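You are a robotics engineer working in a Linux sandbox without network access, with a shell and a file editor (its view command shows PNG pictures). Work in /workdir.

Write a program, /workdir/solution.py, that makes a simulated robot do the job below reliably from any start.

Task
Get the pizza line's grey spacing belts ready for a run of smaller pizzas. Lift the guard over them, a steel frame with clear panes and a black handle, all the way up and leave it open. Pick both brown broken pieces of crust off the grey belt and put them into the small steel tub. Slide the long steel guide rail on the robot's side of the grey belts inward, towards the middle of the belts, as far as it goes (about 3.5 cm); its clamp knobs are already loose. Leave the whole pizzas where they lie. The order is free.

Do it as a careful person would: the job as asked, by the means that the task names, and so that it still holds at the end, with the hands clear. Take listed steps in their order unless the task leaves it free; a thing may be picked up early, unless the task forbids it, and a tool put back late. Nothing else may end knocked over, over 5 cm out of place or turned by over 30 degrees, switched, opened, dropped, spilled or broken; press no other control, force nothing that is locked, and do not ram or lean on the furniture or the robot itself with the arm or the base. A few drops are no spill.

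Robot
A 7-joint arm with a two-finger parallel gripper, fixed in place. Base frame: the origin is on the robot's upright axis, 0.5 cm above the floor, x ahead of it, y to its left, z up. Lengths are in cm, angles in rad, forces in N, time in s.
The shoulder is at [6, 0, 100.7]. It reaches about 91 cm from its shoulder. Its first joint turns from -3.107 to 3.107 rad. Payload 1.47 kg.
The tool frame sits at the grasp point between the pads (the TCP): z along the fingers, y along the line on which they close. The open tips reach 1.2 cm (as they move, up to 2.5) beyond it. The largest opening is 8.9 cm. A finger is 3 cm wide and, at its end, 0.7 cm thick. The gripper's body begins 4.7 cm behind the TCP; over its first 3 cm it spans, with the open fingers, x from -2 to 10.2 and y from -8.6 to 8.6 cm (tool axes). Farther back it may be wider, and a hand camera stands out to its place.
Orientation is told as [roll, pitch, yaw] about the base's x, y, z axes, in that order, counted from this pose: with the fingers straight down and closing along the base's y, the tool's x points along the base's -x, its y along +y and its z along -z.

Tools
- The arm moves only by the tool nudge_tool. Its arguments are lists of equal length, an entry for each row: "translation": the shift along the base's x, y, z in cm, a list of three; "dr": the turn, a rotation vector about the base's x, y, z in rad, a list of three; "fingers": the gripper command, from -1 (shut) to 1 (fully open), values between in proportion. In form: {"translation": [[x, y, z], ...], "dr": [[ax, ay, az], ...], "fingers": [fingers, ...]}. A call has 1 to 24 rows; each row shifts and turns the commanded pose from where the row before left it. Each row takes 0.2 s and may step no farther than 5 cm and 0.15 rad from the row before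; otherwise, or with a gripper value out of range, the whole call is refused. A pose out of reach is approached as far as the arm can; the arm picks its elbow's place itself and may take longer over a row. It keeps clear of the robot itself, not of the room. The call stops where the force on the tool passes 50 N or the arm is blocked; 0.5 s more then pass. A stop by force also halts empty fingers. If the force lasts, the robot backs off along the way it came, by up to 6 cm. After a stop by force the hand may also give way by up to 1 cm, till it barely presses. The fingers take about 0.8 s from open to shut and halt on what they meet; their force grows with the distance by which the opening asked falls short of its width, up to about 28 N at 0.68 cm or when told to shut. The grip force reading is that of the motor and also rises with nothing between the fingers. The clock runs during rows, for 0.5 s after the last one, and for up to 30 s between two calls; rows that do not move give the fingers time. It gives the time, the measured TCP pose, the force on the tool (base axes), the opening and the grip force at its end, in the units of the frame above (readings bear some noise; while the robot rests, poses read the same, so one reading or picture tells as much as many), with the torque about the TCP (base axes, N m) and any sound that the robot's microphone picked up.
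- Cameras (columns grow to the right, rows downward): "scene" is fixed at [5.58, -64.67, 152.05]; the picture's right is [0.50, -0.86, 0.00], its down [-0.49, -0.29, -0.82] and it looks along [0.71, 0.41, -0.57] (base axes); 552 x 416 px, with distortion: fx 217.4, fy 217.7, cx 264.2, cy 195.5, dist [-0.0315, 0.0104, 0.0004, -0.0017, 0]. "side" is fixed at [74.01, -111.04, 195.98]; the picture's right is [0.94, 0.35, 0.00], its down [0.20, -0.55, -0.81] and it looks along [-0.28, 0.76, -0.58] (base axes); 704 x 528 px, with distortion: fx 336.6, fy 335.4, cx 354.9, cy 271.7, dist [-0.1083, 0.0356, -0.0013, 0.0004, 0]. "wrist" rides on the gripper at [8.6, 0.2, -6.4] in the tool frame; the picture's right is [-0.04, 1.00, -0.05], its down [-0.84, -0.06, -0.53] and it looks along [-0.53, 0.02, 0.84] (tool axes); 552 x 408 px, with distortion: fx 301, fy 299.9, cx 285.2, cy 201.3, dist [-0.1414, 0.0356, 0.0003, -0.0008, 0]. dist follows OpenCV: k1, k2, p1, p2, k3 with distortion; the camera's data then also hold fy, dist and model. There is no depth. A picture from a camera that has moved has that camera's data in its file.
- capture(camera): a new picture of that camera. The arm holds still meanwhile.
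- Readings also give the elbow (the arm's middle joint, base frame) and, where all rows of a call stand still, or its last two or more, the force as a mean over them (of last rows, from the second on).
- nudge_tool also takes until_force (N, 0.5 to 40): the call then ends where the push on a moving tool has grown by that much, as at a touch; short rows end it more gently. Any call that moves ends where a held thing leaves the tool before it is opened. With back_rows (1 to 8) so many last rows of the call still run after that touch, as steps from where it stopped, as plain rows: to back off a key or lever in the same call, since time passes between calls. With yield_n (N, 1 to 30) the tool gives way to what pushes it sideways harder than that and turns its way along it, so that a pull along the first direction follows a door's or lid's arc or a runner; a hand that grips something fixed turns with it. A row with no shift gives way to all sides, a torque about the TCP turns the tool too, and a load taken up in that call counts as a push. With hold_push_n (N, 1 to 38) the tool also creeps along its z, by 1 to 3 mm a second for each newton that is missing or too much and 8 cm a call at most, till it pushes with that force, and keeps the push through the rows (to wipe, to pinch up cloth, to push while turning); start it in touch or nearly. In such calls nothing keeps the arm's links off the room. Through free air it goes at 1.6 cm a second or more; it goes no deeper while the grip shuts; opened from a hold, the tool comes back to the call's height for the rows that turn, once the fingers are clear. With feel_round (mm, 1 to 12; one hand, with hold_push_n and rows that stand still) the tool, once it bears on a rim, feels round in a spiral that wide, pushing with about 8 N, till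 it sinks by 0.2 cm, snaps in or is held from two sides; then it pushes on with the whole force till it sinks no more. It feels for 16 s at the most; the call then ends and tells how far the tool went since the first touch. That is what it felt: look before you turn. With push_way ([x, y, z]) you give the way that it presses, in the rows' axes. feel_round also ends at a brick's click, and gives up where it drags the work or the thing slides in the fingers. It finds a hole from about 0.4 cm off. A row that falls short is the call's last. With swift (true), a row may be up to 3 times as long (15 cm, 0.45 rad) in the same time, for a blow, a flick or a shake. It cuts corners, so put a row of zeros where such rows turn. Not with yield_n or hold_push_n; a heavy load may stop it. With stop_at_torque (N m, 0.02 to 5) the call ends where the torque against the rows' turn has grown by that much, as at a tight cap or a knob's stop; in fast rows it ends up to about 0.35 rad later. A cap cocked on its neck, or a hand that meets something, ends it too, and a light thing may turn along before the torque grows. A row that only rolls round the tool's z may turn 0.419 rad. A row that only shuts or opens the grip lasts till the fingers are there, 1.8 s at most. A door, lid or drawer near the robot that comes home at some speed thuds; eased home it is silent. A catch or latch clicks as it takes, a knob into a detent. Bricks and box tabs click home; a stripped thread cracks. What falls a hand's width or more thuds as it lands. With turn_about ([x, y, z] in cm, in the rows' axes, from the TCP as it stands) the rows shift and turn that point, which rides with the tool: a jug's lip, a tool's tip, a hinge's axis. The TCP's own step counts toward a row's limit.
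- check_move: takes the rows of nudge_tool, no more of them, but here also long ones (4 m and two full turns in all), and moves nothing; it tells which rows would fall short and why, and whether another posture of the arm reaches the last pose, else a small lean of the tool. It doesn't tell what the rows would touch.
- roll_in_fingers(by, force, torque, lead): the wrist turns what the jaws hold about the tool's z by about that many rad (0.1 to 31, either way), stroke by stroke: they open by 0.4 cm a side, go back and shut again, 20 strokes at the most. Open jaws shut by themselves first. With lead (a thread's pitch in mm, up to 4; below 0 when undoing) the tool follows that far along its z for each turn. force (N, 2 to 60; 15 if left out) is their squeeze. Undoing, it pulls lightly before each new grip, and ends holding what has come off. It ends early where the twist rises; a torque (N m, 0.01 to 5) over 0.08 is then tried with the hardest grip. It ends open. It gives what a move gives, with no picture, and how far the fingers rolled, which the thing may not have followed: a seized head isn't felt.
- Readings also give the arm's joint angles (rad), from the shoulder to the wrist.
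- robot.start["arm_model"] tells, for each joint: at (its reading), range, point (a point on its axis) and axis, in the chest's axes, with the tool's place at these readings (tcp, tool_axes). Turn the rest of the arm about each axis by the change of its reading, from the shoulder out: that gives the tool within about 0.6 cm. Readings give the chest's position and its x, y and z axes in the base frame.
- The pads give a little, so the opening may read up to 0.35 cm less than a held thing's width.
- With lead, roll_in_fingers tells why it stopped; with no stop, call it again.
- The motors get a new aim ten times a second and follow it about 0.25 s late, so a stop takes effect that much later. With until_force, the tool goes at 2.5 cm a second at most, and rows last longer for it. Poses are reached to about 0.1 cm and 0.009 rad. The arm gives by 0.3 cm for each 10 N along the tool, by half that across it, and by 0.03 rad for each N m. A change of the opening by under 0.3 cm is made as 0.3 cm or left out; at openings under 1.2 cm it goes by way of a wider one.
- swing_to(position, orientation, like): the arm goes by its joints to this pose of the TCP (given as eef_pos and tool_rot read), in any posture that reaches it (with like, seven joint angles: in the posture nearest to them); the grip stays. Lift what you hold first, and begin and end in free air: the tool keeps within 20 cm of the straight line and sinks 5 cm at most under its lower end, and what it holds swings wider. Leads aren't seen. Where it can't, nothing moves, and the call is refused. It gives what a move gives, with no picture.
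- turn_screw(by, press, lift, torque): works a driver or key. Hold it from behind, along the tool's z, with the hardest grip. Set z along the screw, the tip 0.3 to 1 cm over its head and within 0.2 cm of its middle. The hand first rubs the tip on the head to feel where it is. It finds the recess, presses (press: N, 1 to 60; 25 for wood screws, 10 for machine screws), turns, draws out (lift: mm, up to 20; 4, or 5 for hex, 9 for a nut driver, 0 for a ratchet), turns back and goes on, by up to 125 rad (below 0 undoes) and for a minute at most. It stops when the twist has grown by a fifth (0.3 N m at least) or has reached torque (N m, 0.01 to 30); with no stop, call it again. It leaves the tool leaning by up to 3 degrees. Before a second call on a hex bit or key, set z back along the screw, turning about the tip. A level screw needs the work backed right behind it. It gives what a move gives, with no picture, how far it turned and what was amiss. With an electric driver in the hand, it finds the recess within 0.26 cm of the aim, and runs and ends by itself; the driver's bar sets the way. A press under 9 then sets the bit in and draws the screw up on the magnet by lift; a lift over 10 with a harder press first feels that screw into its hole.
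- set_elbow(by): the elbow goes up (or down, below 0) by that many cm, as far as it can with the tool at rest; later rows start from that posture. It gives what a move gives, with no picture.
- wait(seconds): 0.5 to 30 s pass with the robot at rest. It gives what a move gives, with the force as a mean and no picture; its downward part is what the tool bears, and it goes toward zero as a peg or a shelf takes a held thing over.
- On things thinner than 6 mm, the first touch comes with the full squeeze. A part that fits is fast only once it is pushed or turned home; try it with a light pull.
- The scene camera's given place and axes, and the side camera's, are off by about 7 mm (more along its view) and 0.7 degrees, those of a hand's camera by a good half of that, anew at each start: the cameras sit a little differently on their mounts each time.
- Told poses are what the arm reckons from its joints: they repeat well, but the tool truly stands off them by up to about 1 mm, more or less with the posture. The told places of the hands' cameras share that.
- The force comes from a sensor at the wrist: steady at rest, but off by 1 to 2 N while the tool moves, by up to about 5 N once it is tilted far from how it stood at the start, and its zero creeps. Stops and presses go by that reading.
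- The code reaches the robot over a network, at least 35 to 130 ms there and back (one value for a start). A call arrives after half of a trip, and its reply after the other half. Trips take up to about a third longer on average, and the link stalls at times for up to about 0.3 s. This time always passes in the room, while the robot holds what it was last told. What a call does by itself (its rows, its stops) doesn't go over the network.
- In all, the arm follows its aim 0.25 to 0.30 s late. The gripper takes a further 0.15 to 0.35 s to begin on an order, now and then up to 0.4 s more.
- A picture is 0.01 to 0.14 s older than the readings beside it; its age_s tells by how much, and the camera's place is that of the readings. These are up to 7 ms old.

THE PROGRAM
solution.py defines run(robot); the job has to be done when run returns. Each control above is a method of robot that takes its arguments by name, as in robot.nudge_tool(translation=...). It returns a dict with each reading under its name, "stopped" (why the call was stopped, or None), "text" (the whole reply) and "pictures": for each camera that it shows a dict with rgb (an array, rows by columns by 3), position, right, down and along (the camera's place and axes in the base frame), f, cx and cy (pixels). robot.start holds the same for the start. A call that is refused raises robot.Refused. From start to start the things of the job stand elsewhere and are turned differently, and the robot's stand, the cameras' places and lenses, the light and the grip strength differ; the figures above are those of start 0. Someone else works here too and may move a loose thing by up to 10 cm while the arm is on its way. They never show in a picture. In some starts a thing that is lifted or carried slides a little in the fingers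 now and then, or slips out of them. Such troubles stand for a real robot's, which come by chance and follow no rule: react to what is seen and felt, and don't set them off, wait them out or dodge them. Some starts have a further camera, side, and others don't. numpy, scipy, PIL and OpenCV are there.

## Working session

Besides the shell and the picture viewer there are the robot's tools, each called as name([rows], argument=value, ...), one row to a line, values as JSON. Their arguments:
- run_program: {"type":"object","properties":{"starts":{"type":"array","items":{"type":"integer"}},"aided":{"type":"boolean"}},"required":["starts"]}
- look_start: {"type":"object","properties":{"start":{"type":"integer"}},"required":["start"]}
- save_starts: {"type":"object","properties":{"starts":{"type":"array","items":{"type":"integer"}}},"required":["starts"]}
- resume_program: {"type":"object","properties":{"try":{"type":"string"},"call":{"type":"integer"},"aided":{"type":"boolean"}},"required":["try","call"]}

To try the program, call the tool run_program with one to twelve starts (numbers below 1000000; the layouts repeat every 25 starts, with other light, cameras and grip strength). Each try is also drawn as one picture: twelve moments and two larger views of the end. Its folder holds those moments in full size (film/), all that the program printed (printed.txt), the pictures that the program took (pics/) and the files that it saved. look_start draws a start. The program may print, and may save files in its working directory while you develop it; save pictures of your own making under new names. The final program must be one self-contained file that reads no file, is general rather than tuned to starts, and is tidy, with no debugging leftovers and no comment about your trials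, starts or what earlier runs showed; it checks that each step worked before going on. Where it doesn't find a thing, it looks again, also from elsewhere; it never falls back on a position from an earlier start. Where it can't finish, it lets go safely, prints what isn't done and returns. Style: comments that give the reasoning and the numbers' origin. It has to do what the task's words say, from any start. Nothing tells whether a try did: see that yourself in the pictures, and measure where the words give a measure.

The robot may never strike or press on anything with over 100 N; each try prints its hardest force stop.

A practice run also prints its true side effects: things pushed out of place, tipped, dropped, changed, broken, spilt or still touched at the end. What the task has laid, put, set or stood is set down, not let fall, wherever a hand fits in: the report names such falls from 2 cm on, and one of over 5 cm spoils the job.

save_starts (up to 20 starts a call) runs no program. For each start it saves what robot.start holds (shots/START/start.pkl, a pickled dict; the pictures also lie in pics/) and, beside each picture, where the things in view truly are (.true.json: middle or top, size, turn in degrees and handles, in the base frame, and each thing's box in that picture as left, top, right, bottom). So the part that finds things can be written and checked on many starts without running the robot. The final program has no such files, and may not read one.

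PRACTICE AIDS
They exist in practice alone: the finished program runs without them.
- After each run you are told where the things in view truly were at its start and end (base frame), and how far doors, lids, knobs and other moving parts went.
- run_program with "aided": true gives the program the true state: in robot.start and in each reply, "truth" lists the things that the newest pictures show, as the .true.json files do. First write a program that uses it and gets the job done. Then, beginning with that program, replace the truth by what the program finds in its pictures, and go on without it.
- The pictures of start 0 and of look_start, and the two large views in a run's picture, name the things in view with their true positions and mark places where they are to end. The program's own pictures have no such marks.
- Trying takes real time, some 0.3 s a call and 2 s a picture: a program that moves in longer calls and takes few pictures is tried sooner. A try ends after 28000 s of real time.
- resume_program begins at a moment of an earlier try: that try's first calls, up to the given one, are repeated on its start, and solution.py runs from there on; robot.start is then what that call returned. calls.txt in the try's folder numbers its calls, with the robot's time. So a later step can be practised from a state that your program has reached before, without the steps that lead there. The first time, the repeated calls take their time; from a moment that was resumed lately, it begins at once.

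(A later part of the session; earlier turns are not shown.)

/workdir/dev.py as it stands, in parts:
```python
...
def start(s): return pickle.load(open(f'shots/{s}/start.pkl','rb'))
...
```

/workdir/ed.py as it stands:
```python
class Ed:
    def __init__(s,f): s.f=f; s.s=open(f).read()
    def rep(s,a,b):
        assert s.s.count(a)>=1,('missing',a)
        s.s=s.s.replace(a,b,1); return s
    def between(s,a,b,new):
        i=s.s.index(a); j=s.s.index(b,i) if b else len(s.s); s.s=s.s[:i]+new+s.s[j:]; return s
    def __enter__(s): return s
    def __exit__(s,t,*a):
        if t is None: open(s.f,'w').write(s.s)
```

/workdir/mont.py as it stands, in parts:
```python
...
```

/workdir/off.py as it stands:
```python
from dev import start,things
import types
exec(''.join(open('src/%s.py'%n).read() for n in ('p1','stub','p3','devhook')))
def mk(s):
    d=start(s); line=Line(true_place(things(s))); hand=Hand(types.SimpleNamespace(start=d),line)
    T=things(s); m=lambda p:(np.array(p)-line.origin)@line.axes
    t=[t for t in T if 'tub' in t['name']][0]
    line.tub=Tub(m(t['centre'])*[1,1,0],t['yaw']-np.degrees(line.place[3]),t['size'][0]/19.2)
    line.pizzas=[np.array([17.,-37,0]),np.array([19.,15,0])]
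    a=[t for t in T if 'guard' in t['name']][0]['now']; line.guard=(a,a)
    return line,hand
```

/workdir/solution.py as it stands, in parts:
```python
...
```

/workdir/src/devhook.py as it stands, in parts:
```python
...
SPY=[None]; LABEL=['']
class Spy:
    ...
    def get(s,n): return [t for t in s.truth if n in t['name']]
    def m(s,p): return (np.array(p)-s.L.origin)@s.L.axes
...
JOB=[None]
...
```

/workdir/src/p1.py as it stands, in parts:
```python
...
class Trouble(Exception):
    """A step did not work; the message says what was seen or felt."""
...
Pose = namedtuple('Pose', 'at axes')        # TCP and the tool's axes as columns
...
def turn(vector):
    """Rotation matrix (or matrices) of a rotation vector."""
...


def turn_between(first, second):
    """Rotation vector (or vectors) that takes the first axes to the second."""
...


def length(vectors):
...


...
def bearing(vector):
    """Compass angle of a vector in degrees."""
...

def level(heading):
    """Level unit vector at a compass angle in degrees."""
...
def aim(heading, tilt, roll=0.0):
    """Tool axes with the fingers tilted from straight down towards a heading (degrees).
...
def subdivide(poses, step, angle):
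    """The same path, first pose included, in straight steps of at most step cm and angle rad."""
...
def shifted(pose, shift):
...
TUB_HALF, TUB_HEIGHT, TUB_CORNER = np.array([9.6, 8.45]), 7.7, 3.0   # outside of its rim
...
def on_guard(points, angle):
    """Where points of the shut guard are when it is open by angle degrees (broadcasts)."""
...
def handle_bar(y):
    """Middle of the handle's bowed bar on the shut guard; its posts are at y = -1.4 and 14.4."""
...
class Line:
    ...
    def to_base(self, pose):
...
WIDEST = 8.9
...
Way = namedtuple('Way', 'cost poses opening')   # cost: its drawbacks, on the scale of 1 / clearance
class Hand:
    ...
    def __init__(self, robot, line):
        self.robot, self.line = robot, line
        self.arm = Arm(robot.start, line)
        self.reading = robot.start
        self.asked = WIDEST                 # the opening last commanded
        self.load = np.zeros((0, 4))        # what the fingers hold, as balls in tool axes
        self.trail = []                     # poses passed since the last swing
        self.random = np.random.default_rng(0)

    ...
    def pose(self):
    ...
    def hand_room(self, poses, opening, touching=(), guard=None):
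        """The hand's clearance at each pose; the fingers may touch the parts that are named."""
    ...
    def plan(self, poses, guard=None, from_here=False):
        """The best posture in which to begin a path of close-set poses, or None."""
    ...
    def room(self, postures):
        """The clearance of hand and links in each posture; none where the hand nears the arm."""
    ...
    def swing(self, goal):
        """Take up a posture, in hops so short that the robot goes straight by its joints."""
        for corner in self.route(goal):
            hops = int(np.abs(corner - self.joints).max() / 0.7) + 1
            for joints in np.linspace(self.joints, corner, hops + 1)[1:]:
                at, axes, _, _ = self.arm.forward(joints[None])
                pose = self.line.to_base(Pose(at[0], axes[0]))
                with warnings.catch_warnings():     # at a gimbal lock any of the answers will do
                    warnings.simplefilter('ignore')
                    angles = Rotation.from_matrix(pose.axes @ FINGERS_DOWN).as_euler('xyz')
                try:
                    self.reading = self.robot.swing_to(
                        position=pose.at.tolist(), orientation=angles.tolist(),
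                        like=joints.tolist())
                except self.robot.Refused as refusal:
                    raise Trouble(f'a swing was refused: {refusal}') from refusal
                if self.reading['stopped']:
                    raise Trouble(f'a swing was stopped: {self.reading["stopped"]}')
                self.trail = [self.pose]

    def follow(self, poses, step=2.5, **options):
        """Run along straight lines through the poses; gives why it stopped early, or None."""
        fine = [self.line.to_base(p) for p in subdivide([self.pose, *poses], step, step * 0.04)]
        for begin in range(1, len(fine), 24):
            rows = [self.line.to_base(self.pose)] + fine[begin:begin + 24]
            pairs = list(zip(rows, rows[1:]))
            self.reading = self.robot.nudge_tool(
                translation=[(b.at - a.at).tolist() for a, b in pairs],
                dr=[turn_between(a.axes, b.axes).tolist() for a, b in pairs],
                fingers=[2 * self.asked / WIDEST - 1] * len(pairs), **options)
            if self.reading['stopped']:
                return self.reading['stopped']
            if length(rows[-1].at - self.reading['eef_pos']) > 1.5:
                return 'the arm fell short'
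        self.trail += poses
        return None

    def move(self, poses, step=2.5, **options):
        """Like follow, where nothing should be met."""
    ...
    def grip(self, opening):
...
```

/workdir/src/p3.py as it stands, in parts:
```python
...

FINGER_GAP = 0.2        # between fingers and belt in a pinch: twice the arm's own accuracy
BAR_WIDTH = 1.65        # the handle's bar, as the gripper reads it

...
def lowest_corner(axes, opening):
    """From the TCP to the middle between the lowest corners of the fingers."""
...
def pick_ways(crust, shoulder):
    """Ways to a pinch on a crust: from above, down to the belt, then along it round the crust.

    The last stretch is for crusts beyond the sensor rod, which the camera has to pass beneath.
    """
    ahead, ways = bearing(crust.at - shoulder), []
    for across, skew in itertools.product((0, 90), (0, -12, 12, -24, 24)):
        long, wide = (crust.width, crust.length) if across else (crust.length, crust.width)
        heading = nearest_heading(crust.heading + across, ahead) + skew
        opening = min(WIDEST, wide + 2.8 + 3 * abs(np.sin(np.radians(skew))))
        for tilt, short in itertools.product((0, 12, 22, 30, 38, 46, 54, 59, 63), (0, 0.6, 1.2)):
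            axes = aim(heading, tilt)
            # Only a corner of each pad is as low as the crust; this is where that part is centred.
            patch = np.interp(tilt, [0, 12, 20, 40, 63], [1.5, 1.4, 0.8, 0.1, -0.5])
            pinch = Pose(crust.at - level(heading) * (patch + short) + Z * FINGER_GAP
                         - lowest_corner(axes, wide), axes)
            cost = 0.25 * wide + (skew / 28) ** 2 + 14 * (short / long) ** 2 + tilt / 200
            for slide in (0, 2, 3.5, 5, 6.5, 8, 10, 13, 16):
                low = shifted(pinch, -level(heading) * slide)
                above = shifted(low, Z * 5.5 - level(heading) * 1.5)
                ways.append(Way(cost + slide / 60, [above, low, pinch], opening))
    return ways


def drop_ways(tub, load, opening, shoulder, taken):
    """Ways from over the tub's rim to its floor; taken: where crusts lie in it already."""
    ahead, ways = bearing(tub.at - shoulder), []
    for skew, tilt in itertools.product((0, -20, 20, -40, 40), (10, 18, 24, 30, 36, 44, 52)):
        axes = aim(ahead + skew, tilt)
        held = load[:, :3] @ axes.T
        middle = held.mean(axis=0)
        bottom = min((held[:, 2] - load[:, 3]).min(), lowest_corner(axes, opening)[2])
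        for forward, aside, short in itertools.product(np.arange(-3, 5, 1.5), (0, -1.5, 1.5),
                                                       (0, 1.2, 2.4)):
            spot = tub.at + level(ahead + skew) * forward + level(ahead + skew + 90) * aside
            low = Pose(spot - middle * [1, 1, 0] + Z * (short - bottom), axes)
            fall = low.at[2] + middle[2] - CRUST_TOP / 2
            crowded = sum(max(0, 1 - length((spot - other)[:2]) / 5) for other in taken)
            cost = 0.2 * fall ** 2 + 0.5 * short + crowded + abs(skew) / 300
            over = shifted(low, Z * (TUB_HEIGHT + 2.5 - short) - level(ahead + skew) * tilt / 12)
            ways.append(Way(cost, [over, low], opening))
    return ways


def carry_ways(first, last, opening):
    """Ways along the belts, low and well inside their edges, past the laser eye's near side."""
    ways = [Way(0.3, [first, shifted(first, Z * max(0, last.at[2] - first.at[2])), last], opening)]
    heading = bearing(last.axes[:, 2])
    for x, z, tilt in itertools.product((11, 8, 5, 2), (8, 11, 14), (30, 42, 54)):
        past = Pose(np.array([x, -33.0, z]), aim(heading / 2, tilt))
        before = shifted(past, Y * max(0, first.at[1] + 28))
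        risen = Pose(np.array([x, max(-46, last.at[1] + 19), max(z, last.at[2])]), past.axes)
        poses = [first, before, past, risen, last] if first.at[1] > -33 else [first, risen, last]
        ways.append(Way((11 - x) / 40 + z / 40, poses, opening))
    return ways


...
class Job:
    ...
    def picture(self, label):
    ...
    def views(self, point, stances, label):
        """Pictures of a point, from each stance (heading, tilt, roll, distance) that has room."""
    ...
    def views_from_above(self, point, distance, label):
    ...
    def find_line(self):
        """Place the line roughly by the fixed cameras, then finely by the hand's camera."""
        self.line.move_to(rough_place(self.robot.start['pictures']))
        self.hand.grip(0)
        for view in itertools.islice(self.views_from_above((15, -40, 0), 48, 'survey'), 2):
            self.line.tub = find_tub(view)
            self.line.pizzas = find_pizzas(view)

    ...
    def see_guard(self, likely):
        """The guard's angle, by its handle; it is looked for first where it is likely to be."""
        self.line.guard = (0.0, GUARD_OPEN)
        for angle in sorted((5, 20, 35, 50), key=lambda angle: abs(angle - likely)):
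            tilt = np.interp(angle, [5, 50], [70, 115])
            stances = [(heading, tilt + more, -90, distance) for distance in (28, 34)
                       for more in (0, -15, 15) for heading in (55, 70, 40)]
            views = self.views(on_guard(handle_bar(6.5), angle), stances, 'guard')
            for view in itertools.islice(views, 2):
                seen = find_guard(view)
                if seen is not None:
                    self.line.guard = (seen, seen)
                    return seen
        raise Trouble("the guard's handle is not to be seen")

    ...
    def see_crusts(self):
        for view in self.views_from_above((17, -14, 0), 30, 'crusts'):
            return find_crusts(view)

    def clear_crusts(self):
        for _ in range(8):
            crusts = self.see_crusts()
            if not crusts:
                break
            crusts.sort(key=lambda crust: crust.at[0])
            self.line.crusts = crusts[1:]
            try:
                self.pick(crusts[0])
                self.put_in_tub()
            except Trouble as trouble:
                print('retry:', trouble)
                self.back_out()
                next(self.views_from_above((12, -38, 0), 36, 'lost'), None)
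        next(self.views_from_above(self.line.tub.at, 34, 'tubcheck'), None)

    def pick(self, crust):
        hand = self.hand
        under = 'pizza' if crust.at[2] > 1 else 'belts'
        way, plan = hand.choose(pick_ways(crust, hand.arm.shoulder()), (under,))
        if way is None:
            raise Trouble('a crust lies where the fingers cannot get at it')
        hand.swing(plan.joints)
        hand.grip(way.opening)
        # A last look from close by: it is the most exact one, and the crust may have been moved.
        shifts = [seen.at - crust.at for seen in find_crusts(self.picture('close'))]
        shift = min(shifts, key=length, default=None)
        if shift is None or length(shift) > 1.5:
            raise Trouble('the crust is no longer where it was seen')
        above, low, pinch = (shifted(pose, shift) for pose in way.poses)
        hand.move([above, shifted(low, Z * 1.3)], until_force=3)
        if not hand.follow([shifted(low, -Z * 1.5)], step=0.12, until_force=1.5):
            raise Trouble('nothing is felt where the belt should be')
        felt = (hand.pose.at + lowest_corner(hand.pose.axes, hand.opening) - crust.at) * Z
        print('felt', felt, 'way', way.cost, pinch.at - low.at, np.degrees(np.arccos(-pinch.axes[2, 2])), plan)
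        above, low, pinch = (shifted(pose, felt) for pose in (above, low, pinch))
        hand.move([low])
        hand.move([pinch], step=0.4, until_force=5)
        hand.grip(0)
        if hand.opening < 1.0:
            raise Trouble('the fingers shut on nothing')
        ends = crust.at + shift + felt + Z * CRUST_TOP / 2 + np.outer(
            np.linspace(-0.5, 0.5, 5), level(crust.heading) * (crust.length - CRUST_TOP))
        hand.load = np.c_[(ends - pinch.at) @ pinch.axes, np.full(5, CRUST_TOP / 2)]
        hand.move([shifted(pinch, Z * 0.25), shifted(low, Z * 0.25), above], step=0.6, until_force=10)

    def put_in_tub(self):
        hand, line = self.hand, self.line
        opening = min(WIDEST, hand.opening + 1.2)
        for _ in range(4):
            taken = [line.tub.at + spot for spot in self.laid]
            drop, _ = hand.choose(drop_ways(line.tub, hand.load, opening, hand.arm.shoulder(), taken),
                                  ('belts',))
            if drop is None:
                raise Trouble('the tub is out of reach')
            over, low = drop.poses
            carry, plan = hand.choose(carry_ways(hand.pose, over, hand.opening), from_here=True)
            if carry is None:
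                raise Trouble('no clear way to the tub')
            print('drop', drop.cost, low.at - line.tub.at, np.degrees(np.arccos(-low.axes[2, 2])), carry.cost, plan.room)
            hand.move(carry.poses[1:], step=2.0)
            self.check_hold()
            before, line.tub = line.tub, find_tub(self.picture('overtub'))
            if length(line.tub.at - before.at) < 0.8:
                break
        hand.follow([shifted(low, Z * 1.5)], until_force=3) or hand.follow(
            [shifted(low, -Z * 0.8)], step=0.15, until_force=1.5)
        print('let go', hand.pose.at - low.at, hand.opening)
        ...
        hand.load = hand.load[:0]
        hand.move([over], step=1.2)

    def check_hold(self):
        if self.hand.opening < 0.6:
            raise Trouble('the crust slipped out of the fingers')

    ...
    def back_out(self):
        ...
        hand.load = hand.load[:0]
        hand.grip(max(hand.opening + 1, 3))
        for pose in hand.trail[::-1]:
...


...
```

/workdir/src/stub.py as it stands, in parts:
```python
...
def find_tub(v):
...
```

```bash
cd /workdir && head -3 runs/012_start0/printed.txt | cut -c1-110; ls runs/012_start0/pics | tail -8; python3 mont.py tmp/z.png 2 $(ls runs/012_start0/pics/*wrist.png | tail -4)
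```

```text
3.2 80.8 3.24 0.0 [0.4, -0.2, -0.1] [81.63, -25.62, 92.68] [81.9, -25.8, 90.1] [[85.0, -27.0, 90.3], [80.0, -2
2.85 82.1 2.84 0.0 [0.2, -0.2, -0.1] [81.63, -25.62, 92.67] [81.8, -25.9, 90.1] [[84.9, -27.1, 90.3], [79.9, -
2.5 83.6 2.52 0.0 [0.3, -0.2, 0.0] [81.63, -25.62, 92.67] [81.7, -26.0, 90.1] [[84.8, -27.2, 90.3], [79.8, -23
066_wrist.json
066_wrist.png
072_wrist.json
072_wrist.png
075_wrist.json
075_wrist.png
081_wrist.json
081_wrist.png
```

View /workdir/tmp/z.png

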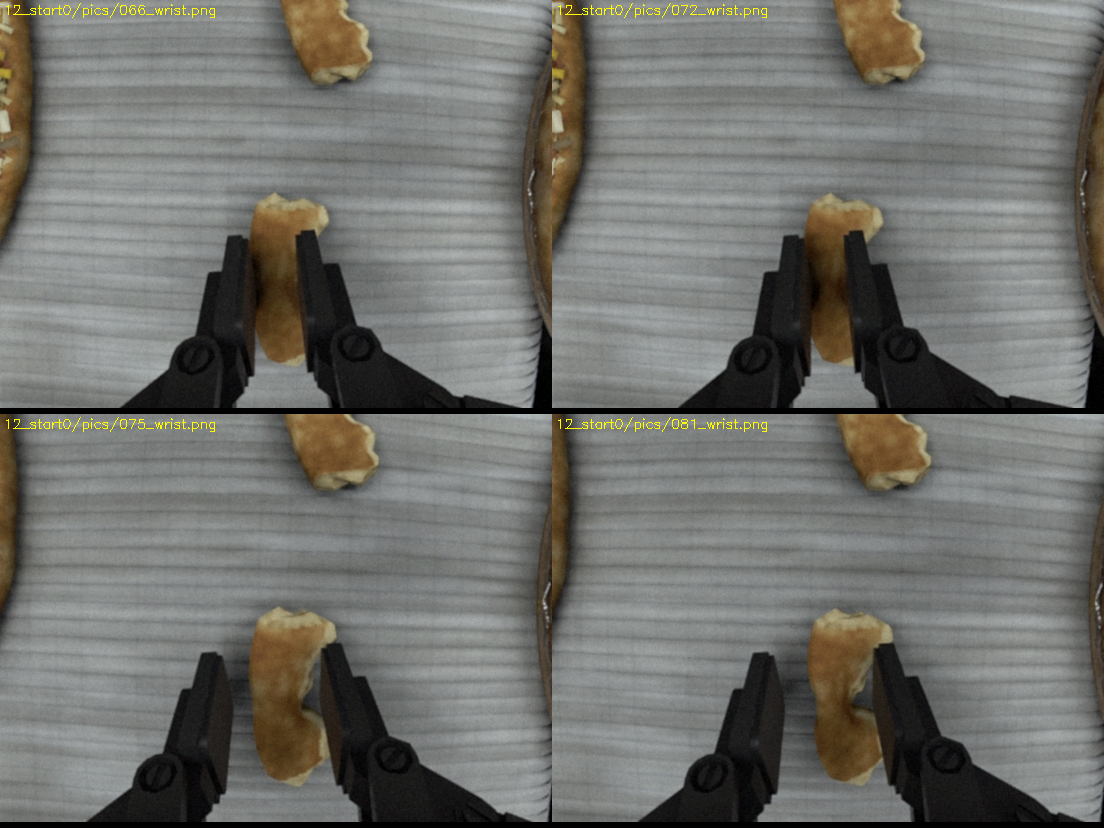

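```bash
cd /workdir && python3 - <<'E'
from ed import Ed
with Ed('src/p1.py') as e:
    e.rep("        self.asked = WIDEST                 # the opening last commanded\n",
"        self.aimed = line.to_base(self.pose)        # the pose and the opening last commanded\n        self.asked = self.opening\n")
    e.rep("                self.trail = [self.pose]\n","                self.aimed, self.trail = pose, [self.pose]\n")
    e.rep('''                if self.reading['stopped']:
                    raise Trouble(f'a swing''','''                if self.reading['stopped']:
                    self.aimed = self.line.to_base(self.pose)
                    raise Trouble(f'a swing''')
    e.between("        fine = [self.line.to_base(p) for p in subdivide","        self.trail += poses",'''        fine = subdivide([self.aimed, *map(self.line.to_base, poses)], step, step * 0.04)
        for begin in range(0, len(fine) - 1, 24):
            rows = list(zip(fine[begin:], fine[begin + 1:begin + 25]))
            self.reading = self.robot.nudge_tool(
                translation=[(b.at - a.at).tolist() for a, b in rows],
                dr=[turn_between(a.axes, b.axes).tolist() for a, b in rows],
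                fingers=[2 * self.asked / WIDEST - 1] * len(rows), **options)
            self.aimed = rows[-1][1]
            if self.reading['stopped'] or length(self.aimed.at - self.reading['eef_pos']) > 2:
                self.aimed = self.line.to_base(self.pose)
                return self.reading['stopped'] or 'the arm fell short'
''')
    e.rep("self.asked = self.opening\n","self.asked = min(self.opening, WIDEST)\n")
with Ed('src/p3.py') as e:
    e.rep("FINGER_GAP = 0.2        # between fingers and belt in a pinch: twice the arm's own accuracy\n",
"FINGER_GAP = 0.1        # between fingers and belt in a pinch: the arm's own accuracy\nSQUEEZE = 0.55          # crust is soft: shut fingers tear it, this part of its width takes 1 to 2 N\n")
    e.rep("[0, 12, 20, 40, 63], [1.5, 1.4, 0.8, 0.1, -0.5]","[0, 12, 22, 30, 63], [1.5, 1.0, 0.4, 0.1, -0.2]")
    e.rep("14 * (short / long) ** 2 + tilt / 200","25 * (short / long) ** 2 + tilt / 120")
    e.between("def drop_ways","def carry_ways",'''def drop_ways(tub, opening, shoulder, taken):
    """Ways from over the tub's rim to its floor; taken: where crusts lie in it already."""
    ahead, ways = bearing(tub.at - shoulder), []
    for skew, tilt in itertools.product((0, -20, 20, -40, 40), (10, 18, 24, 30, 36, 44, 52)):
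        heading = ahead + skew
        axes = aim(heading, tilt)
        for forward, aside, short in itertools.product(np.arange(-3, 5, 1.5), (0, -1.5, 1.5),
                                                       (0, 1.2, 2.4)):
            spot = tub.at + level(heading) * forward + level(heading + 90) * aside
            low = Pose(spot + Z * short - lowest_corner(axes, opening), axes)
            over = shifted(low, Z * (TUB_HEIGHT + 4 - short) - level(heading) * tilt / 12)
            crowded = sum(max(0, 1 - length((spot - other)[:2]) / 5) for other in taken)
            ways.append(Way(0.5 * short ** 2 + crowded + abs(skew) / 300, [over, low], opening))
    return ways


''')
    e.rep("(8, 11, 14), (30, 42, 54)","(9.5, 12, 15), (30, 42, 54)")
    e.between("        hand.grip(0)\n        if hand.opening < 1.0:","        hand.move([shifted(pinch, Z * 0.25)",'''        hand.grip(SQUEEZE * crust.width)
        # The crust may swivel about the pads' corners, so it is given the room of a whole circle.
        circle = turn(np.outer(np.arange(12) * np.pi / 6, Y)) @ X * (crust.length / 2 - 1)
        hand.load = np.c_[circle + lowest_corner(np.eye(3), hand.opening), np.ones(12)]
''')
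    e.rep("step=0.6, until_force=10)\n","step=0.6, until_force=10)\n        self.check_hold(self.picture('held'))\n")
    e.rep("drop_ways(line.tub, hand.load, opening,","drop_ways(line.tub, opening,")
    e.rep("opening = min(WIDEST, hand.opening + 1.2)","opening = min(WIDEST, hand.opening / SQUEEZE + 1)")
    e.rep("""            self.check_hold()
            before, line.tub = line.tub, find_tub(self.picture('overtub'))""","""            view = self.picture('overtub')
            self.check_hold(view)
            before, line.tub = line.tub, find_tub(view)""")
    e.rep("[shifted(low, -Z * 0.8)], step=0.15","[shifted(low, -Z * 0.5)], step=0.15")
    e.rep("        hand.move([over], step=1.2)\n","        hand.move([over], step=1.2)\n        self.picture('laid')\n")
    e.rep("""    def check_hold(self):
        if self.hand.opening < 0.6:""","""    def check_hold(self, view):
        if not holds_crust(view):""")
    e.rep("for _ in range(8):","for _ in range(4):")
    e.rep("hand.grip(max(hand.opening + 1, 3))","hand.grip(max(hand.opening, 4))")
    e.rep("""self.views(on_guard(handle_bar(6.5), angle)""","""self.views(on_guard(handle_bar(1.0), angle)""")
    e.rep("self.views_from_above((17, -14, 0), 30, 'crusts')","self.views_from_above((12, -15, 0), 32, 'crusts')")
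    e.rep("self.views_from_above((15, -40, 0), 48, 'survey')","self.views_from_above((12, -44, 0), 50, 'survey')")
E
cat >> src/stub.py <<'E'
def holds_crust(v):
    S=SPY[0]; h=JOB[0].hand; p=h.pose.at+lowest_corner(h.pose.axes,h.opening)
    return any(length(S.m(t['centre'])-p)<3.5 for t in S.get('crust'))
E
cat src/p1.py src/stub.py src/p3.py src/devhook.py > solution.py
```

```text
(no output)
```

run_program(starts=[0,19,18], aided=true)

```text
start 0: the program ran to its end; ended at 187 s after 91 calls; force stops 0; side effects: none; picture: runs/013_start0/film.png
truly, at the start (base frame, cm): guard lid middle [118.7, 14.4, 120.4], turned to 6.3 degrees (shut 0.0, open 52.0); piece of crust middle [81.9, -25.8, 90.1]; scrap tub middle [46.6, -68.0, 93.5], turned -46.0 degrees; piece of crust middle [88.5, -34.7, 90.1]; aisle side guide rail middle [103.6, 13.4, 96.3], slid to 0.0 (shut 0.0, open 3.5)
truly, at the end (base frame, cm): guard lid middle [126.8, 6.7, 158.2], turned to 52.0 degrees (shut 0.0, open 52.0); piece of crust middle [46.8, -71.6, 90.5]; scrap tub middle [46.6, -68.0, 93.5], turned -46.0 degrees; piece of crust middle [46.6, -71.1, 91.6]; aisle side guide rail middle [106.1, 11.0, 96.3], slid to 3.5 (shut 0.0, open 3.5); aisle side entry clamp knob middle [83.7, -11.6, 106.3], turned to 180.0 degrees (shut 0.0, open 180.0); wrapped pizza middle [67.1, -48.0, 90.6], turned -50.0 degrees
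truly, parts that move: guard lid turns from 0 (shut) to 52 (open) degrees: 6.3 at the start, 6.3 to 52 on the way, 52 at the end; aisle side guide rail slides from 0 (shut) to 35 (open) mm: 0 at the start, 0 to 35 on the way, 35 at the end; aisle side entry clamp knob turns from 0 (shut) to 180 (open) degrees: 180 at the start, 180 to 180 on the way, 180 at the end; first air knob turns from 0 (shut) to 270 (open) degrees: 180 at the start, 180 to 180 on the way, 180 at the end; second air knob turns from 0 (shut) to 270 (open) degrees: 180 at the start, 180 to 180 on the way, 180 at the end; cabinet side entry clamp knob turns from 0 (shut) to 180 (open) degrees: 0 at the start, 0 to 0 on the way, 0 at the end
felt [-0.  -0.   0.1] way 0.9696313460667928 [1.99 0.21 0.  ] 30.000000000000004 Plan(room=np.float64(4.0), joints=array([-0.24,  0.74, -0.05,  1.13, -0.22,  0.79,  0.51]))
drop 0.7866666666666666 [ 2.3  -1.63  4.01] 36.00000000000002 0.375 4.0
let go [ 0.1   0.03 -0.44] 1.37
felt [-0.   -0.    0.09] way 1.5611256839466743 [3.49 0.23 0.  ] 63.000000000000014 Plan(room=np.float64(2.9100973172532782), joints=array([-0.36,  0.87, -0.04,  1.14, -1.34,  0.28,  1.51]))
drop 1.7574326806432015 [ 2.33 -1.65  3.96] 36.00000000000002 0.2375 4.0
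let go [-0.04  0.05  0.23] 1.73
rail 16 3.5472253646627934 -0.1058807115849029 [-2.75  0.41 -1.  ] stopped in row 8: the force on the tool changed by as much as was asked; the commanded pose now lies on the row's line, as far along as the tool got
cpu 9

start 19: the program ran to its end; ended at 217 s after 89 calls; force stops 0; side effects: none; picture: runs/013_start19/film.png
truly, at the start (base frame, cm): guard lid middle [92.3, 12.0, 115.3], turned to -0.0 degrees (shut 0.0, open 52.0); piece of crust middle [56.2, -28.7, 90.6]; scrap tub middle [14.8, -64.0, 93.8], turned 59.0 degrees; piece of crust middle [63.0, -37.4, 90.5]; aisle side guide rail middle [76.5, 11.2, 96.8], slid to 0.0 (shut 0.0, open 3.5); aisle side entry clamp knob middle [54.9, -12.1, 106.7], turned to 180.0 degrees (shut 0.0, open 180.0)
truly, at the end (base frame, cm): guard lid middle [92.3, 12.0, 115.3], turned to -0.0 degrees (shut 0.0, open 52.0); piece of crust middle [13.8, -65.5, 91.0]; scrap tub middle [14.8, -64.0, 93.8], turned 59.0 degrees; piece of crust middle [15.0, -65.7, 92.0]; aisle side guide rail middle [79.1, 8.8, 96.8], slid to 3.5 (shut 0.0, open 3.5); aisle side entry clamp knob middle [57.5, -14.5, 106.7], turned to 180.0 degrees (shut 0.0, open 180.0); wrapped pizza middle [42.0, -51.4, 91.0], turned -48.0 degrees
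truly, parts that move: guard lid turns from 0 (shut) to 52 (open) degrees: -0 at the start, -0 to -0 on the way, -0 at the end; aisle side guide rail slides from 0 (shut) to 35 (open) mm: 0 at the start, 0 to 35 on the way, 35 at the end; aisle side entry clamp knob turns from 0 (shut) to 180 (open) degrees: 180 at the start, 180 to 180 on the way, 180 at the end; first air knob turns from 0 (shut) to 270 (open) degrees: 180 at the start, 180 to 180 on the way, 180 at the end; cabinet side entry clamp knob turns from 0 (shut) to 180 (open) degrees: 0 at the start, 0 to 0 on the way, 0 at the end; crumb drawer slides from 0 (shut) to 740 (open) mm: 0 at the start, 0 to 0 on the way, 0 at the end
REFUSED swing_to [-0.05 -1.18 -0.3   2.45 -0.67  0.02 -0.05]
NOT DONE open_guard a swing was refused: it found no way there; nothing moved
felt [-0.   -0.   -0.04] way 1.1834626437855416 [3.4  0.83 0.  ] 29.999999999999993 Plan(room=np.float64(4.0), joints=array([-0.59, -0.11,  0.06,  2.33,  0.05,  0.4 , -0.07]))
drop 0.06666666666666667 [ 1.   -0.37  2.61] 9.999999999999975 0.375 4.0
let go [-0.06 -0.03  0.83] 1.33
felt [-0.   -0.   -0.04] way 1.388513668378194 [4.7  1.71 0.  ] 63.000000000000014 Plan(room=np.float64(4.0), joints=array([-2.02,  0.81,  1.4 ,  2.08, -2.39,  0.2 ,  1.57]))
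drop 0.7589776036108695 [ 2.07 -0.76  2.68] 17.999999999999986 0.2375 4.0
let go [-0.06  0.05  1.12] 1.68
rail 16 3.5120649133768507 -0.12386534595834142 [-3.93  0.63  1.1 ] stopped in row 7: the force on the tool changed by as much as was asked; the commanded pose now lies on the row's line, as far along as the tool got
cpu 52

start 18: the program ran to its end; ended at 186 s after 93 calls; force stops 0; side effects: none; picture: runs/013_start18/film.png
truly, at the start (base frame, cm): guard lid middle [62.2, 98.8, 120.3], turned to 6.7 degrees (shut 0.0, open 52.0); piece of crust middle [67.4, 44.5, 89.6]; scrap tub middle [69.1, -10.7, 93.0], turned 32.0 degrees; piece of crust middle [78.5, 43.4, 89.6]; aisle side guide rail middle [52.9, 86.9, 95.8], slid to 0.0 (shut 0.0, open 3.5)
truly, at the end (base frame, cm): guard lid middle [73.4, 99.6, 157.8], turned to 52.0 degrees (shut 0.0, open 52.0); piece of crust middle [68.8, -11.8, 90.1]; scrap tub middle [69.1, -10.7, 93.0], turned 32.0 degrees; piece of crust middle [72.5, -10.2, 90.0]; aisle side guide rail middle [56.4, 87.1, 95.8], slid to 3.5 (shut 0.0, open 3.5); wrapped pizza middle [73.9, 18.6, 90.1], turned -2.0 degrees; aisle side entry clamp knob middle [58.1, 55.4, 105.8], turned to 180.0 degrees (shut 0.0, open 180.0)
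truly, parts that move: guard lid turns from 0 (shut) to 52 (open) degrees: 6.7 at the start, 6.7 to 52 on the way, 52 at the end; aisle side guide rail slides from 0 (shut) to 35 (open) mm: 0 at the start, 0 to 35 on the way, 35 at the end; aisle side entry clamp knob turns from 0 (shut) to 180 (open) degrees: 180 at the start, 180 to 180 on the way, 180 at the end; first air knob turns from 0 (shut) to 270 (open) degrees: 180 at the start, 180 to 180 on the way, 180 at the end; second air knob turns from 0 (shut) to 270 (open) degrees: 180 at the start, 180 to 180 on the way, 180 at the end; cabinet side entry clamp knob turns from 0 (shut) to 180 (open) degrees: 0 at the start, 0 to 0 on the way, 0 at the end; crumb drawer slides from 0 (shut) to 740 (open) mm: 0 at the start, 0 to 0 on the way, 0 at the end
felt [-0.   -0.    0.07] way 0.987339707215627 [2.   0.07 0.  ] 29.999999999999993 Plan(room=np.float64(4.0), joints=array([ 1.01,  0.64, -0.42,  1.36, -0.08,  0.75,  0.67]))
drop 0.06666666666666667 [ 0.89 -0.59  2.58] 10.000000000000012 0.375 4.0
let go [ 0.05 -0.15  0.99] 1.51
felt [-0.   -0.    0.08] way 1.3752263625462848 [4.83 1.3  0.  ] 63.0 Plan(room=np.float64(4.0), joints=array([ 1.14,  0.82, -0.9 ,  1.59, -0.87, -0.25,  1.45]))
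drop 0.3328521215971506 [3.68 0.65 2.73] 24.000000000000053 0.2375 4.0
let go [-0.03  0.05  0.74] 1.71
rail 16 3.552807118959964 -0.11282229357028664 [-1.52 -0.19  0.2 ] stopped in row 8: the force on the tool changed by as much as was asked; the commanded pose now lies on the row's line, as far along as the tool got
cpu 9
```

```bash
cd /workdir; grep -B3 -A3 REFUSED runs/013_start19/spy.txt | cut -c1-170; sed -n '/ held /,/ laid /p' runs/013_start18/spy.txt | cut -c1-100; python3 vw.py held,overtub,laid,tubcheck,end 8 4 runs/013_start0 runs/013_start18
```

```text
17 swing_to  t45 p[  3.81 -45.38  21.22] F[-0.   0.6  0.9] w0.00 g22 q[-0.81 -0.34 -0.33  2.31 -0.58  0.38 -0.32]
18 swing_to  t46 p[  5.25 -30.38  38.35] F[0.3 0.4 1.1] w0.00 g23 q[-0.39 -0.58 -0.4   2.21 -0.69  0.36 -0.17]
19 swing_to  t48 p[ -0.92 -21.17  52.55] F[0.5 0.2 1.1] w0.00 g24 q[ 0.02 -0.83 -0.48  2.12 -0.79  0.34 -0.02]
   REFUSED swing_to it found no way there; nothing moved [-0.05 -1.18 -0.3   2.45 -0.67  0.02 -0.05]
20 nudge_tool  t49 p[ -0.91 -21.17  52.52] F[ 0.6 -0.   0.9] w4.00 g0 q[ 0.02 -0.83 -0.48  2.12 -0.79  0.34 -0.02]
21 swing_to  t52 p[  1.97 -18.5   35.57] F[0.4 0.1 1. ] w4.00 g0 q[-0.06 -0.77 -0.51  2.39 -0.93  0.29  0.38]
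22 swing_to  t53 p[ -0.34 -16.94  18.2 ] F[ 0.3 -0.   0.9] w4.00 g0 q[-0.07 -0.73 -0.59  2.65 -1.15  0.29  0.85]
      TRUTH [52.0, 0.0, [8.5, -11.4, 5.7], [23.1, -12.7, 0.6], [9.9, -66.1, 4.0]] held cpu3
46 nudge_tool  t91 p[ 10.82 -51.59  14.83] F[-0.4  0.7  0.1] w1.51 g0 q[ 0.68  0.28 -0.65  1.7   0.0
      TRUTH [52.0, 0.0, [10.4, -51.8, 12.0], [23.1, -12.7, 0.6], [9.9, -66.1, 4.0]]
47 nudge_tool  t93 p[ 10.16 -66.29  14.16] F[-0.1  0.5  0.4] w1.51 g0 q[ 0.28  0.54 -0.63  1.27  0.2
      TRUTH [52.0, 0.0, [9.1, -66.0, 11.5], [23.1, -12.7, 0.6], [9.9, -66.1, 4.0]]
48 capture {'camera': 'wrist'} overtub cpu5
49 nudge_tool {'until_force': 3} t98 p[ 10.82 -66.78   4.01] F[-0.1  0.3  0.4] w1.51 g1 q[ 0.28  0.6
      TRUTH [52.0, 0.0, [9.8, -66.5, 1.4], [23.1, -12.7, 0.6], [9.9, -66.1, 4.0]]
50 nudge_tool {'until_force': 1.5} t100 p[ 10.85 -66.79   3.57] F[-0.6  0.3  1.2] w1.51 g0 q[ 0.28  
      TRUTH [52.0, 0.0, [9.9, -66.6, 1.1], [23.1, -12.7, 0.6], [9.9, -66.1, 4.0]]
51 nudge_tool  t101 p[ 10.85 -66.79   3.58] F[-0.4  0.3  0.6] w3.71 g0 q[ 0.28  0.61 -0.58  1.47  0.
      TRUTH [52.0, 0.0, [9.5, -67.1, 1.1], [23.1, -12.7, 0.6], [9.9, -66.1, 4.0]]
52 nudge_tool  t104 p[ 10.13 -66.2   14.15] F[-0.3  0.2  0.4] w3.71 g0 q[ 0.27  0.52 -0.6   1.28  0.
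53 capture {'camera': 'wrist'} laid cpu5
68 capture {'camera': 'wrist'} held cpu7
69 nudge_tool  t141 p[ 11.22 -53.31  14.37] F[-0.7  1.4  0. ] w1.71 g0 q[ 0.5   0.13 -0.47  2.04 -0.
      TRUTH [52.0, 0.0, [9.5, -67.1, 1.1], [11.5, -53.5, 11.6], [9.9, -66.1, 4.0]]
70 nudge_tool  t143 p[ 11.63 -64.84  14.45] F[-0.3  0.5  0.4] w1.71 g0 q[ 0.24  0.32 -0.44  1.62  0.
      TRUTH [52.0, 0.0, [9.5, -67.1, 1.1], [11.1, -64.9, 11.8], [9.9, -66.1, 4.0]]
71 capture {'camera': 'wrist'}
      TRUTH [52.0, 0.0, [9.5, -67.1, 1.1], [11.0, -64.9, 11.8], [9.9, -66.1, 4.0]] overtub cpu9
72 nudge_tool {'until_force': 3} t148 p[ 13.61 -65.38   4.2 ] F[-0.4  0.4  0.3] w1.71 g0 q[ 0.18  0.
      TRUTH [52.0, 0.0, [9.5, -67.1, 1.1], [13.1, -65.5, 1.5], [9.9, -66.1, 4.0]]
73 nudge_tool {'until_force': 1.5} t150 p[ 13.57 -65.36   3.47] F[-0.8  0.5  1.1] w1.71 g0 q[ 0.18  
      TRUTH [52.0, 0.0, [9.5, -67.1, 1.1], [13.1, -65.5, 1.1], [9.9, -66.1, 4.0]]
74 nudge_tool  t151 p[ 13.57 -65.37   3.46] F[-0.5  0.4  0.2] w4.12 g0 q[ 0.18  0.49 -0.37  1.7   0.
      TRUTH [52.0, 0.0, [9.5, -67.1, 1.1], [13.3, -65.8, 1.0], [9.9, -66.1, 4.0]]
75 nudge_tool  t154 p[ 11.68 -64.97  14.49] F[-0.5  0.4 -0.1] w4.12 g0 q[ 0.22  0.32 -0.43  1.61  0.
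76 capture {'camera': 'wrist'} laid cpu9
```

View /workdir/tmp/z.png

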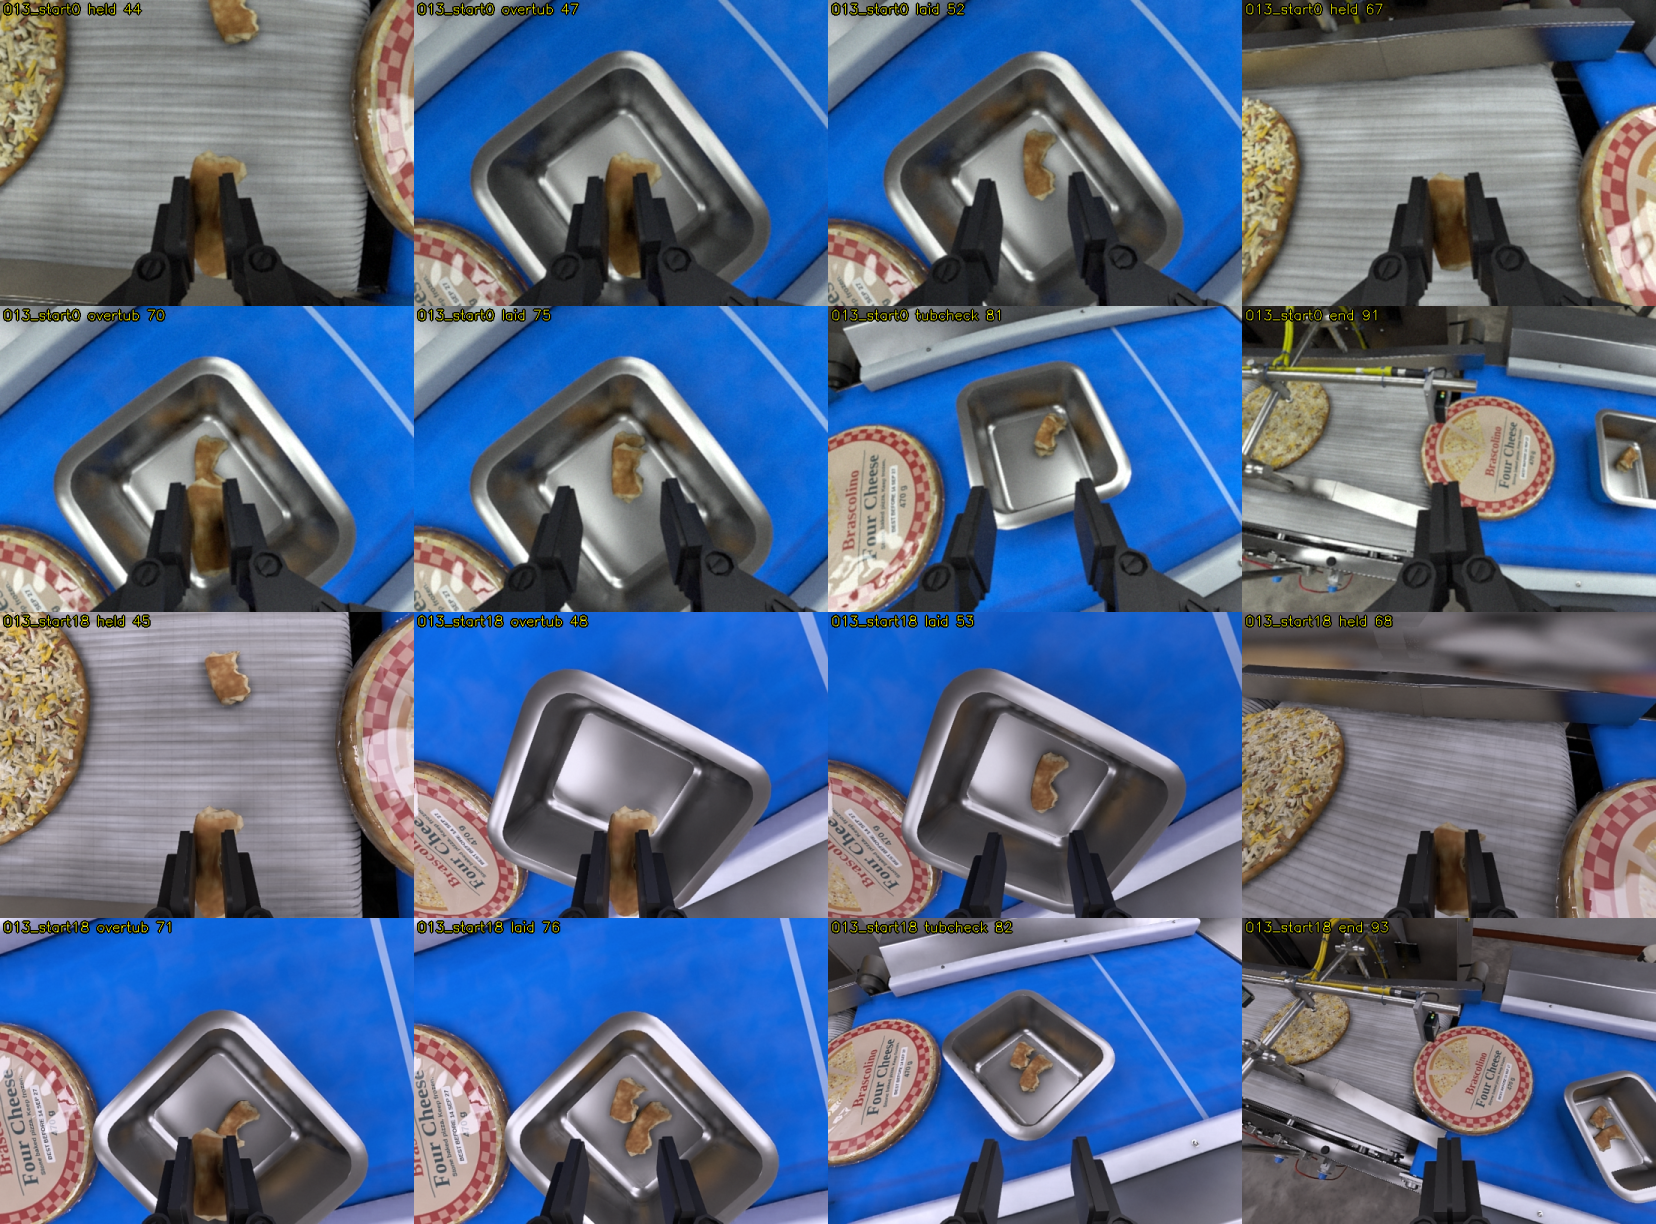

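```bash
cd /workdir && head -21 runs/013_start19/spy.txt | cut -c1-130; cat > tmp/d.py <<'E'
import sys; sys.path.insert(0,'.')
from off import *
import types
for s in (19,13,15,18,0):
    line,hand=mk(s); line.guard=(0,52); hand.reading=dict(hand.reading,gripper_width=0)
    job=Job(types.SimpleNamespace(start=start(s)))
    print(s,hand.joints,hand.pose.at)
    for heading,tilt,dist in [(h,t,28) for t in (70,55,40) for h in (55,40,25)]:
        axes=aim(heading,tilt,-90); P=Pose(on_guard(handle_bar(1.0),5)-axes@(job.lens+job.sight*dist),axes)
        p=hand.plan([P]); print('  ',heading,tilt,P.at,hand.hand_room([P],0),p and (p.room.round(1),p.joints))
E
python3 tmp/d.py | head -30
```

```text
1 nudge_tool  t2 p[-23.75   8.15  32.93] F[0. 0. 0.] w0.00 g23 q[ 1.44 -0.37 -0.84  1.48 -0.29  1.91 -2.6 ]
      TRUTH [-0.0, 0.0, [12.2, -10.8, 0.6], [23.1, -12.8, 0.5], [5.0, -64.8, 3.8]]
2 swing_to  t6 p[-36.03  10.59  43.89] F[ 0.1 -0.  -0.2] w0.00 g23 q[ 0.96 -0.45 -0.38  1.47  0.18  1.72 -2.14]
3 swing_to  t7 p[-51.33  11.74  54.25] F[ 0.6 -0.3 -0.9] w0.00 g23 q[ 0.52 -0.52  0.07  1.46  0.62  1.51 -1.67]
4 swing_to  t8 p[-38.56   2.48  67.52] F[ 0.6 -0.2 -0.4] w0.00 g23 q[ 0.33 -0.58 -0.16  1.25  0.72  1.47 -1.57]
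5 swing_to  t10 p[-11.57 -14.43  61.36] F[ 0.7 -0.2  0.1] w0.00 g23 q[-0.08 -0.58 -0.42  1.43  0.5   1.3  -1.48]
6 swing_to  t12 p[ -8.45 -47.44  51.  ] F[ 0.3 -0.   0.9] w0.00 g23 q[-0.56 -0.57 -0.67  1.6   0.33  1.14 -1.43]
7 swing_to  t14 p[ -3.54 -48.03  45.9 ] F[-0.3  0.2  0.9] w0.00 g23 q[-1.04 -0.47 -0.28  1.82  0.37  0.86 -0.99]
8 swing_to  t16 p[ -0.92 -54.16  34.61] F[0.  0.4 0.8] w0.00 g23 q[-1.57 -0.36  0.14  2.03  0.45  0.61 -0.58]
9 swing_to  t18 p[ -6.45 -37.66  34.91] F[0.1 0.1 0.9] w0.00 g22 q[-1.64 -0.89  0.32  2.35  0.62  0.76 -0.46]
10 capture {'camera': 'wrist'} survey cpu3
11 swing_to  t19 p[-10.1  -41.92  31.24] F[0.2 0.1 0.7] w0.00 g23 q[-1.7  -0.87  0.16  2.41  0.84  0.91 -0.89]
12 swing_to  t22 p[-13.18 -44.26  30.9 ] F[0.3 0.3 0.8] w0.00 g23 q[-1.82 -0.85  0.03  2.47  1.12  1.1  -1.38]
13 capture {'camera': 'wrist'} survey cpu3
14 swing_to  t40 p[-18.58 -60.2   27.38] F[0.1 0.5 0.6] w0.00 g23 q[-2.04 -0.6   0.13  2.32  0.8   0.81 -1.11]
15 swing_to  t42 p[-24.85 -73.48  27.55] F[0.2 0.6 0.8] w0.00 g23 q[-2.08 -0.34  0.11  2.18  0.37  0.45 -0.77]
16 swing_to  t43 p[ -8.31 -62.5   24.7 ] F[0.2 0.4 0.8] w0.00 g23 q[-1.42 -0.34 -0.14  2.25 -0.13  0.41 -0.53]
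17 swing_to  t45 p[  3.81 -45.38  21.22] F[-0.   0.6  0.9] w0.00 g22 q[-0.81 -0.34 -0.33  2.31 -0.58  0.38 -0.32]
18 swing_to  t46 p[  5.25 -30.38  38.35] F[0.3 0.4 1.1] w0.00 g23 q[-0.39 -0.58 -0.4   2.21 -0.69  0.36 -0.17]
19 swing_to  t48 p[ -0.92 -21.17  52.55] F[0.5 0.2 1.1] w0.00 g24 q[ 0.02 -0.83 -0.48  2.12 -0.79  0.34 -0.02]
   REFUSED swing_to it found no way there; nothing moved [-0.05 -1.18 -0.3   2.45 -0.67  0.02 -0.05]
19 [ 1.44 -0.37 -0.84  1.48 -0.29  1.91 -2.6 ] [-23.77   8.14  32.93]
   55 70 [-39.46  -9.03   9.22] [6.1] None
   40 70 [-41.58  -5.07   9.22] [-1.29] None
   25 70 [-42.61  -0.7    9.22] [2.5] None
   55 55 [-38.25  -7.3   13.21] [6.1] (np.float64(3.8), array([ 0.19, -1.59,  0.18,  2.83, -2.97, -0.94,  1.59]))
   40 55 [-39.97  -3.71  13.21] [3.37] None
   25 55 [-40.69   0.19  13.21] [6.1] (np.float64(4.0), array([ 2.05, -1.01, -0.25,  2.78, -0.97,  1.97,  0.61]))
   55 40 [-36.49  -4.78  16.52] [3.95] (np.float64(4.0), array([ 0.11, -1.11,  0.16,  2.55, -2.97, -1.  ,  1.53]))
   40 40 [-37.61  -1.74  16.52] [4.17] (np.float64(4.0), array([ 1.21, -1.39,  0.02,  2.81, -0.64,  1.48, -0.33]))
   25 40 [-37.91   1.49  16.52] [4.67] (np.float64(4.0), array([ 1.6 , -1.07, -0.19,  2.65, -0.85,  1.71,  0.19]))
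13 [ 1.26 -0.67 -0.47  1.74 -0.31  2.   -2.4 ] [-40.99 -10.12  33.14]
   55 70 [-38.96 -10.28   8.11] [6.1] None
   40 70 [-41.42  -6.42   8.11] [6.1] None
   25 70 [-42.8   -2.04   8.11] [6.1] (np.float64(2.2), array([-0.54, -0.28,  1.87,  2.71,  1.88, -1.03, -2.  ]))
   55 55 [-37.9   -8.77  12.33] [6.1] (np.float64(4.0), array([ 0.05, -0.99, -0.01,  2.76, -2.82, -0.44,  1.17]))
   40 55 [-40.    -5.23  12.33] [6.1] (np.float64(4.0), array([ 0.78, -0.61,  0.3 ,  2.76,  2.08, -0.78, -2.86]))
   25 55 [-41.12  -1.26  12.33] [6.1] (np.float64(4.0), array([ 0.45, -0.25,  0.65,  2.5 ,  2.1 , -0.97, -2.62]))
   55 40 [-36.24  -6.41  15.93] [4.47] (np.float64(4.0), array([ 1.15, -1.41, -0.56,  2.78, -1.04,  1.21, -0.77]))
   40 40 [-37.79  -3.37  15.93] [4.82] (np.float64(4.0), array([ 1.41, -1.21, -0.53,  2.69, -1.16,  1.39, -0.29]))
   25 40 [-38.51  -0.04  15.93] [5.45] (np.float64(4.0), array([ 0.62, -0.73,  0.03,  2.6 , -0.68,  0.94, -0.3 ]))
15 [ 1.83 -0.62 -0.93  1.45 -0.55  2.03 -2.4 ] [-37.24   1.63  32.94]
   55 70 [-39.56  -9.93   7.99] [6.1] None
   40 70 [-41.91  -5.92   7.99] [6.1] None
   25 70 [-43.15  -1.44   7.99] [6.1] None
   55 55 [-38.52  -8.44  12.23] [6.1] (np.float64(4.0), array([ 0.45, -1.07, -0.19,  2.77,  2.68, -0.5 ,  1.93]))
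   40 55 [-40.52  -4.75  12.23] [6.1] (np.float64(2.2), array([ 0.02, -0.92,  0.39,  2.7 ,  2.97, -0.44,  2.16]))
   25 55 [-41.5   -0.67  12.23] [6.1] (np.float64(4.0), array([ 0.73, -0.37,  0.29,  2.64,  2.03, -0.95, -2.65]))
   55 40 [-36.88  -6.1   15.86] [4.8] (np.float64(4.0), array([ 0.93, -1.47, -0.59,  2.8 , -0.96,  1.16, -1.  ]))
   40 40 [-38.33  -2.91  15.86] [5.22] (np.float64(4.0), array([ 1.19, -1.32, -0.52,  2.74, -1.12,  1.32, -0.48]))
   25 40 [-38.91   0.54  15.86] [5.85] (np.float64(4.0), array([ 0.87, -0.87, -0.27,  2.65, -0.9 ,  1.07, -0.27]))
```

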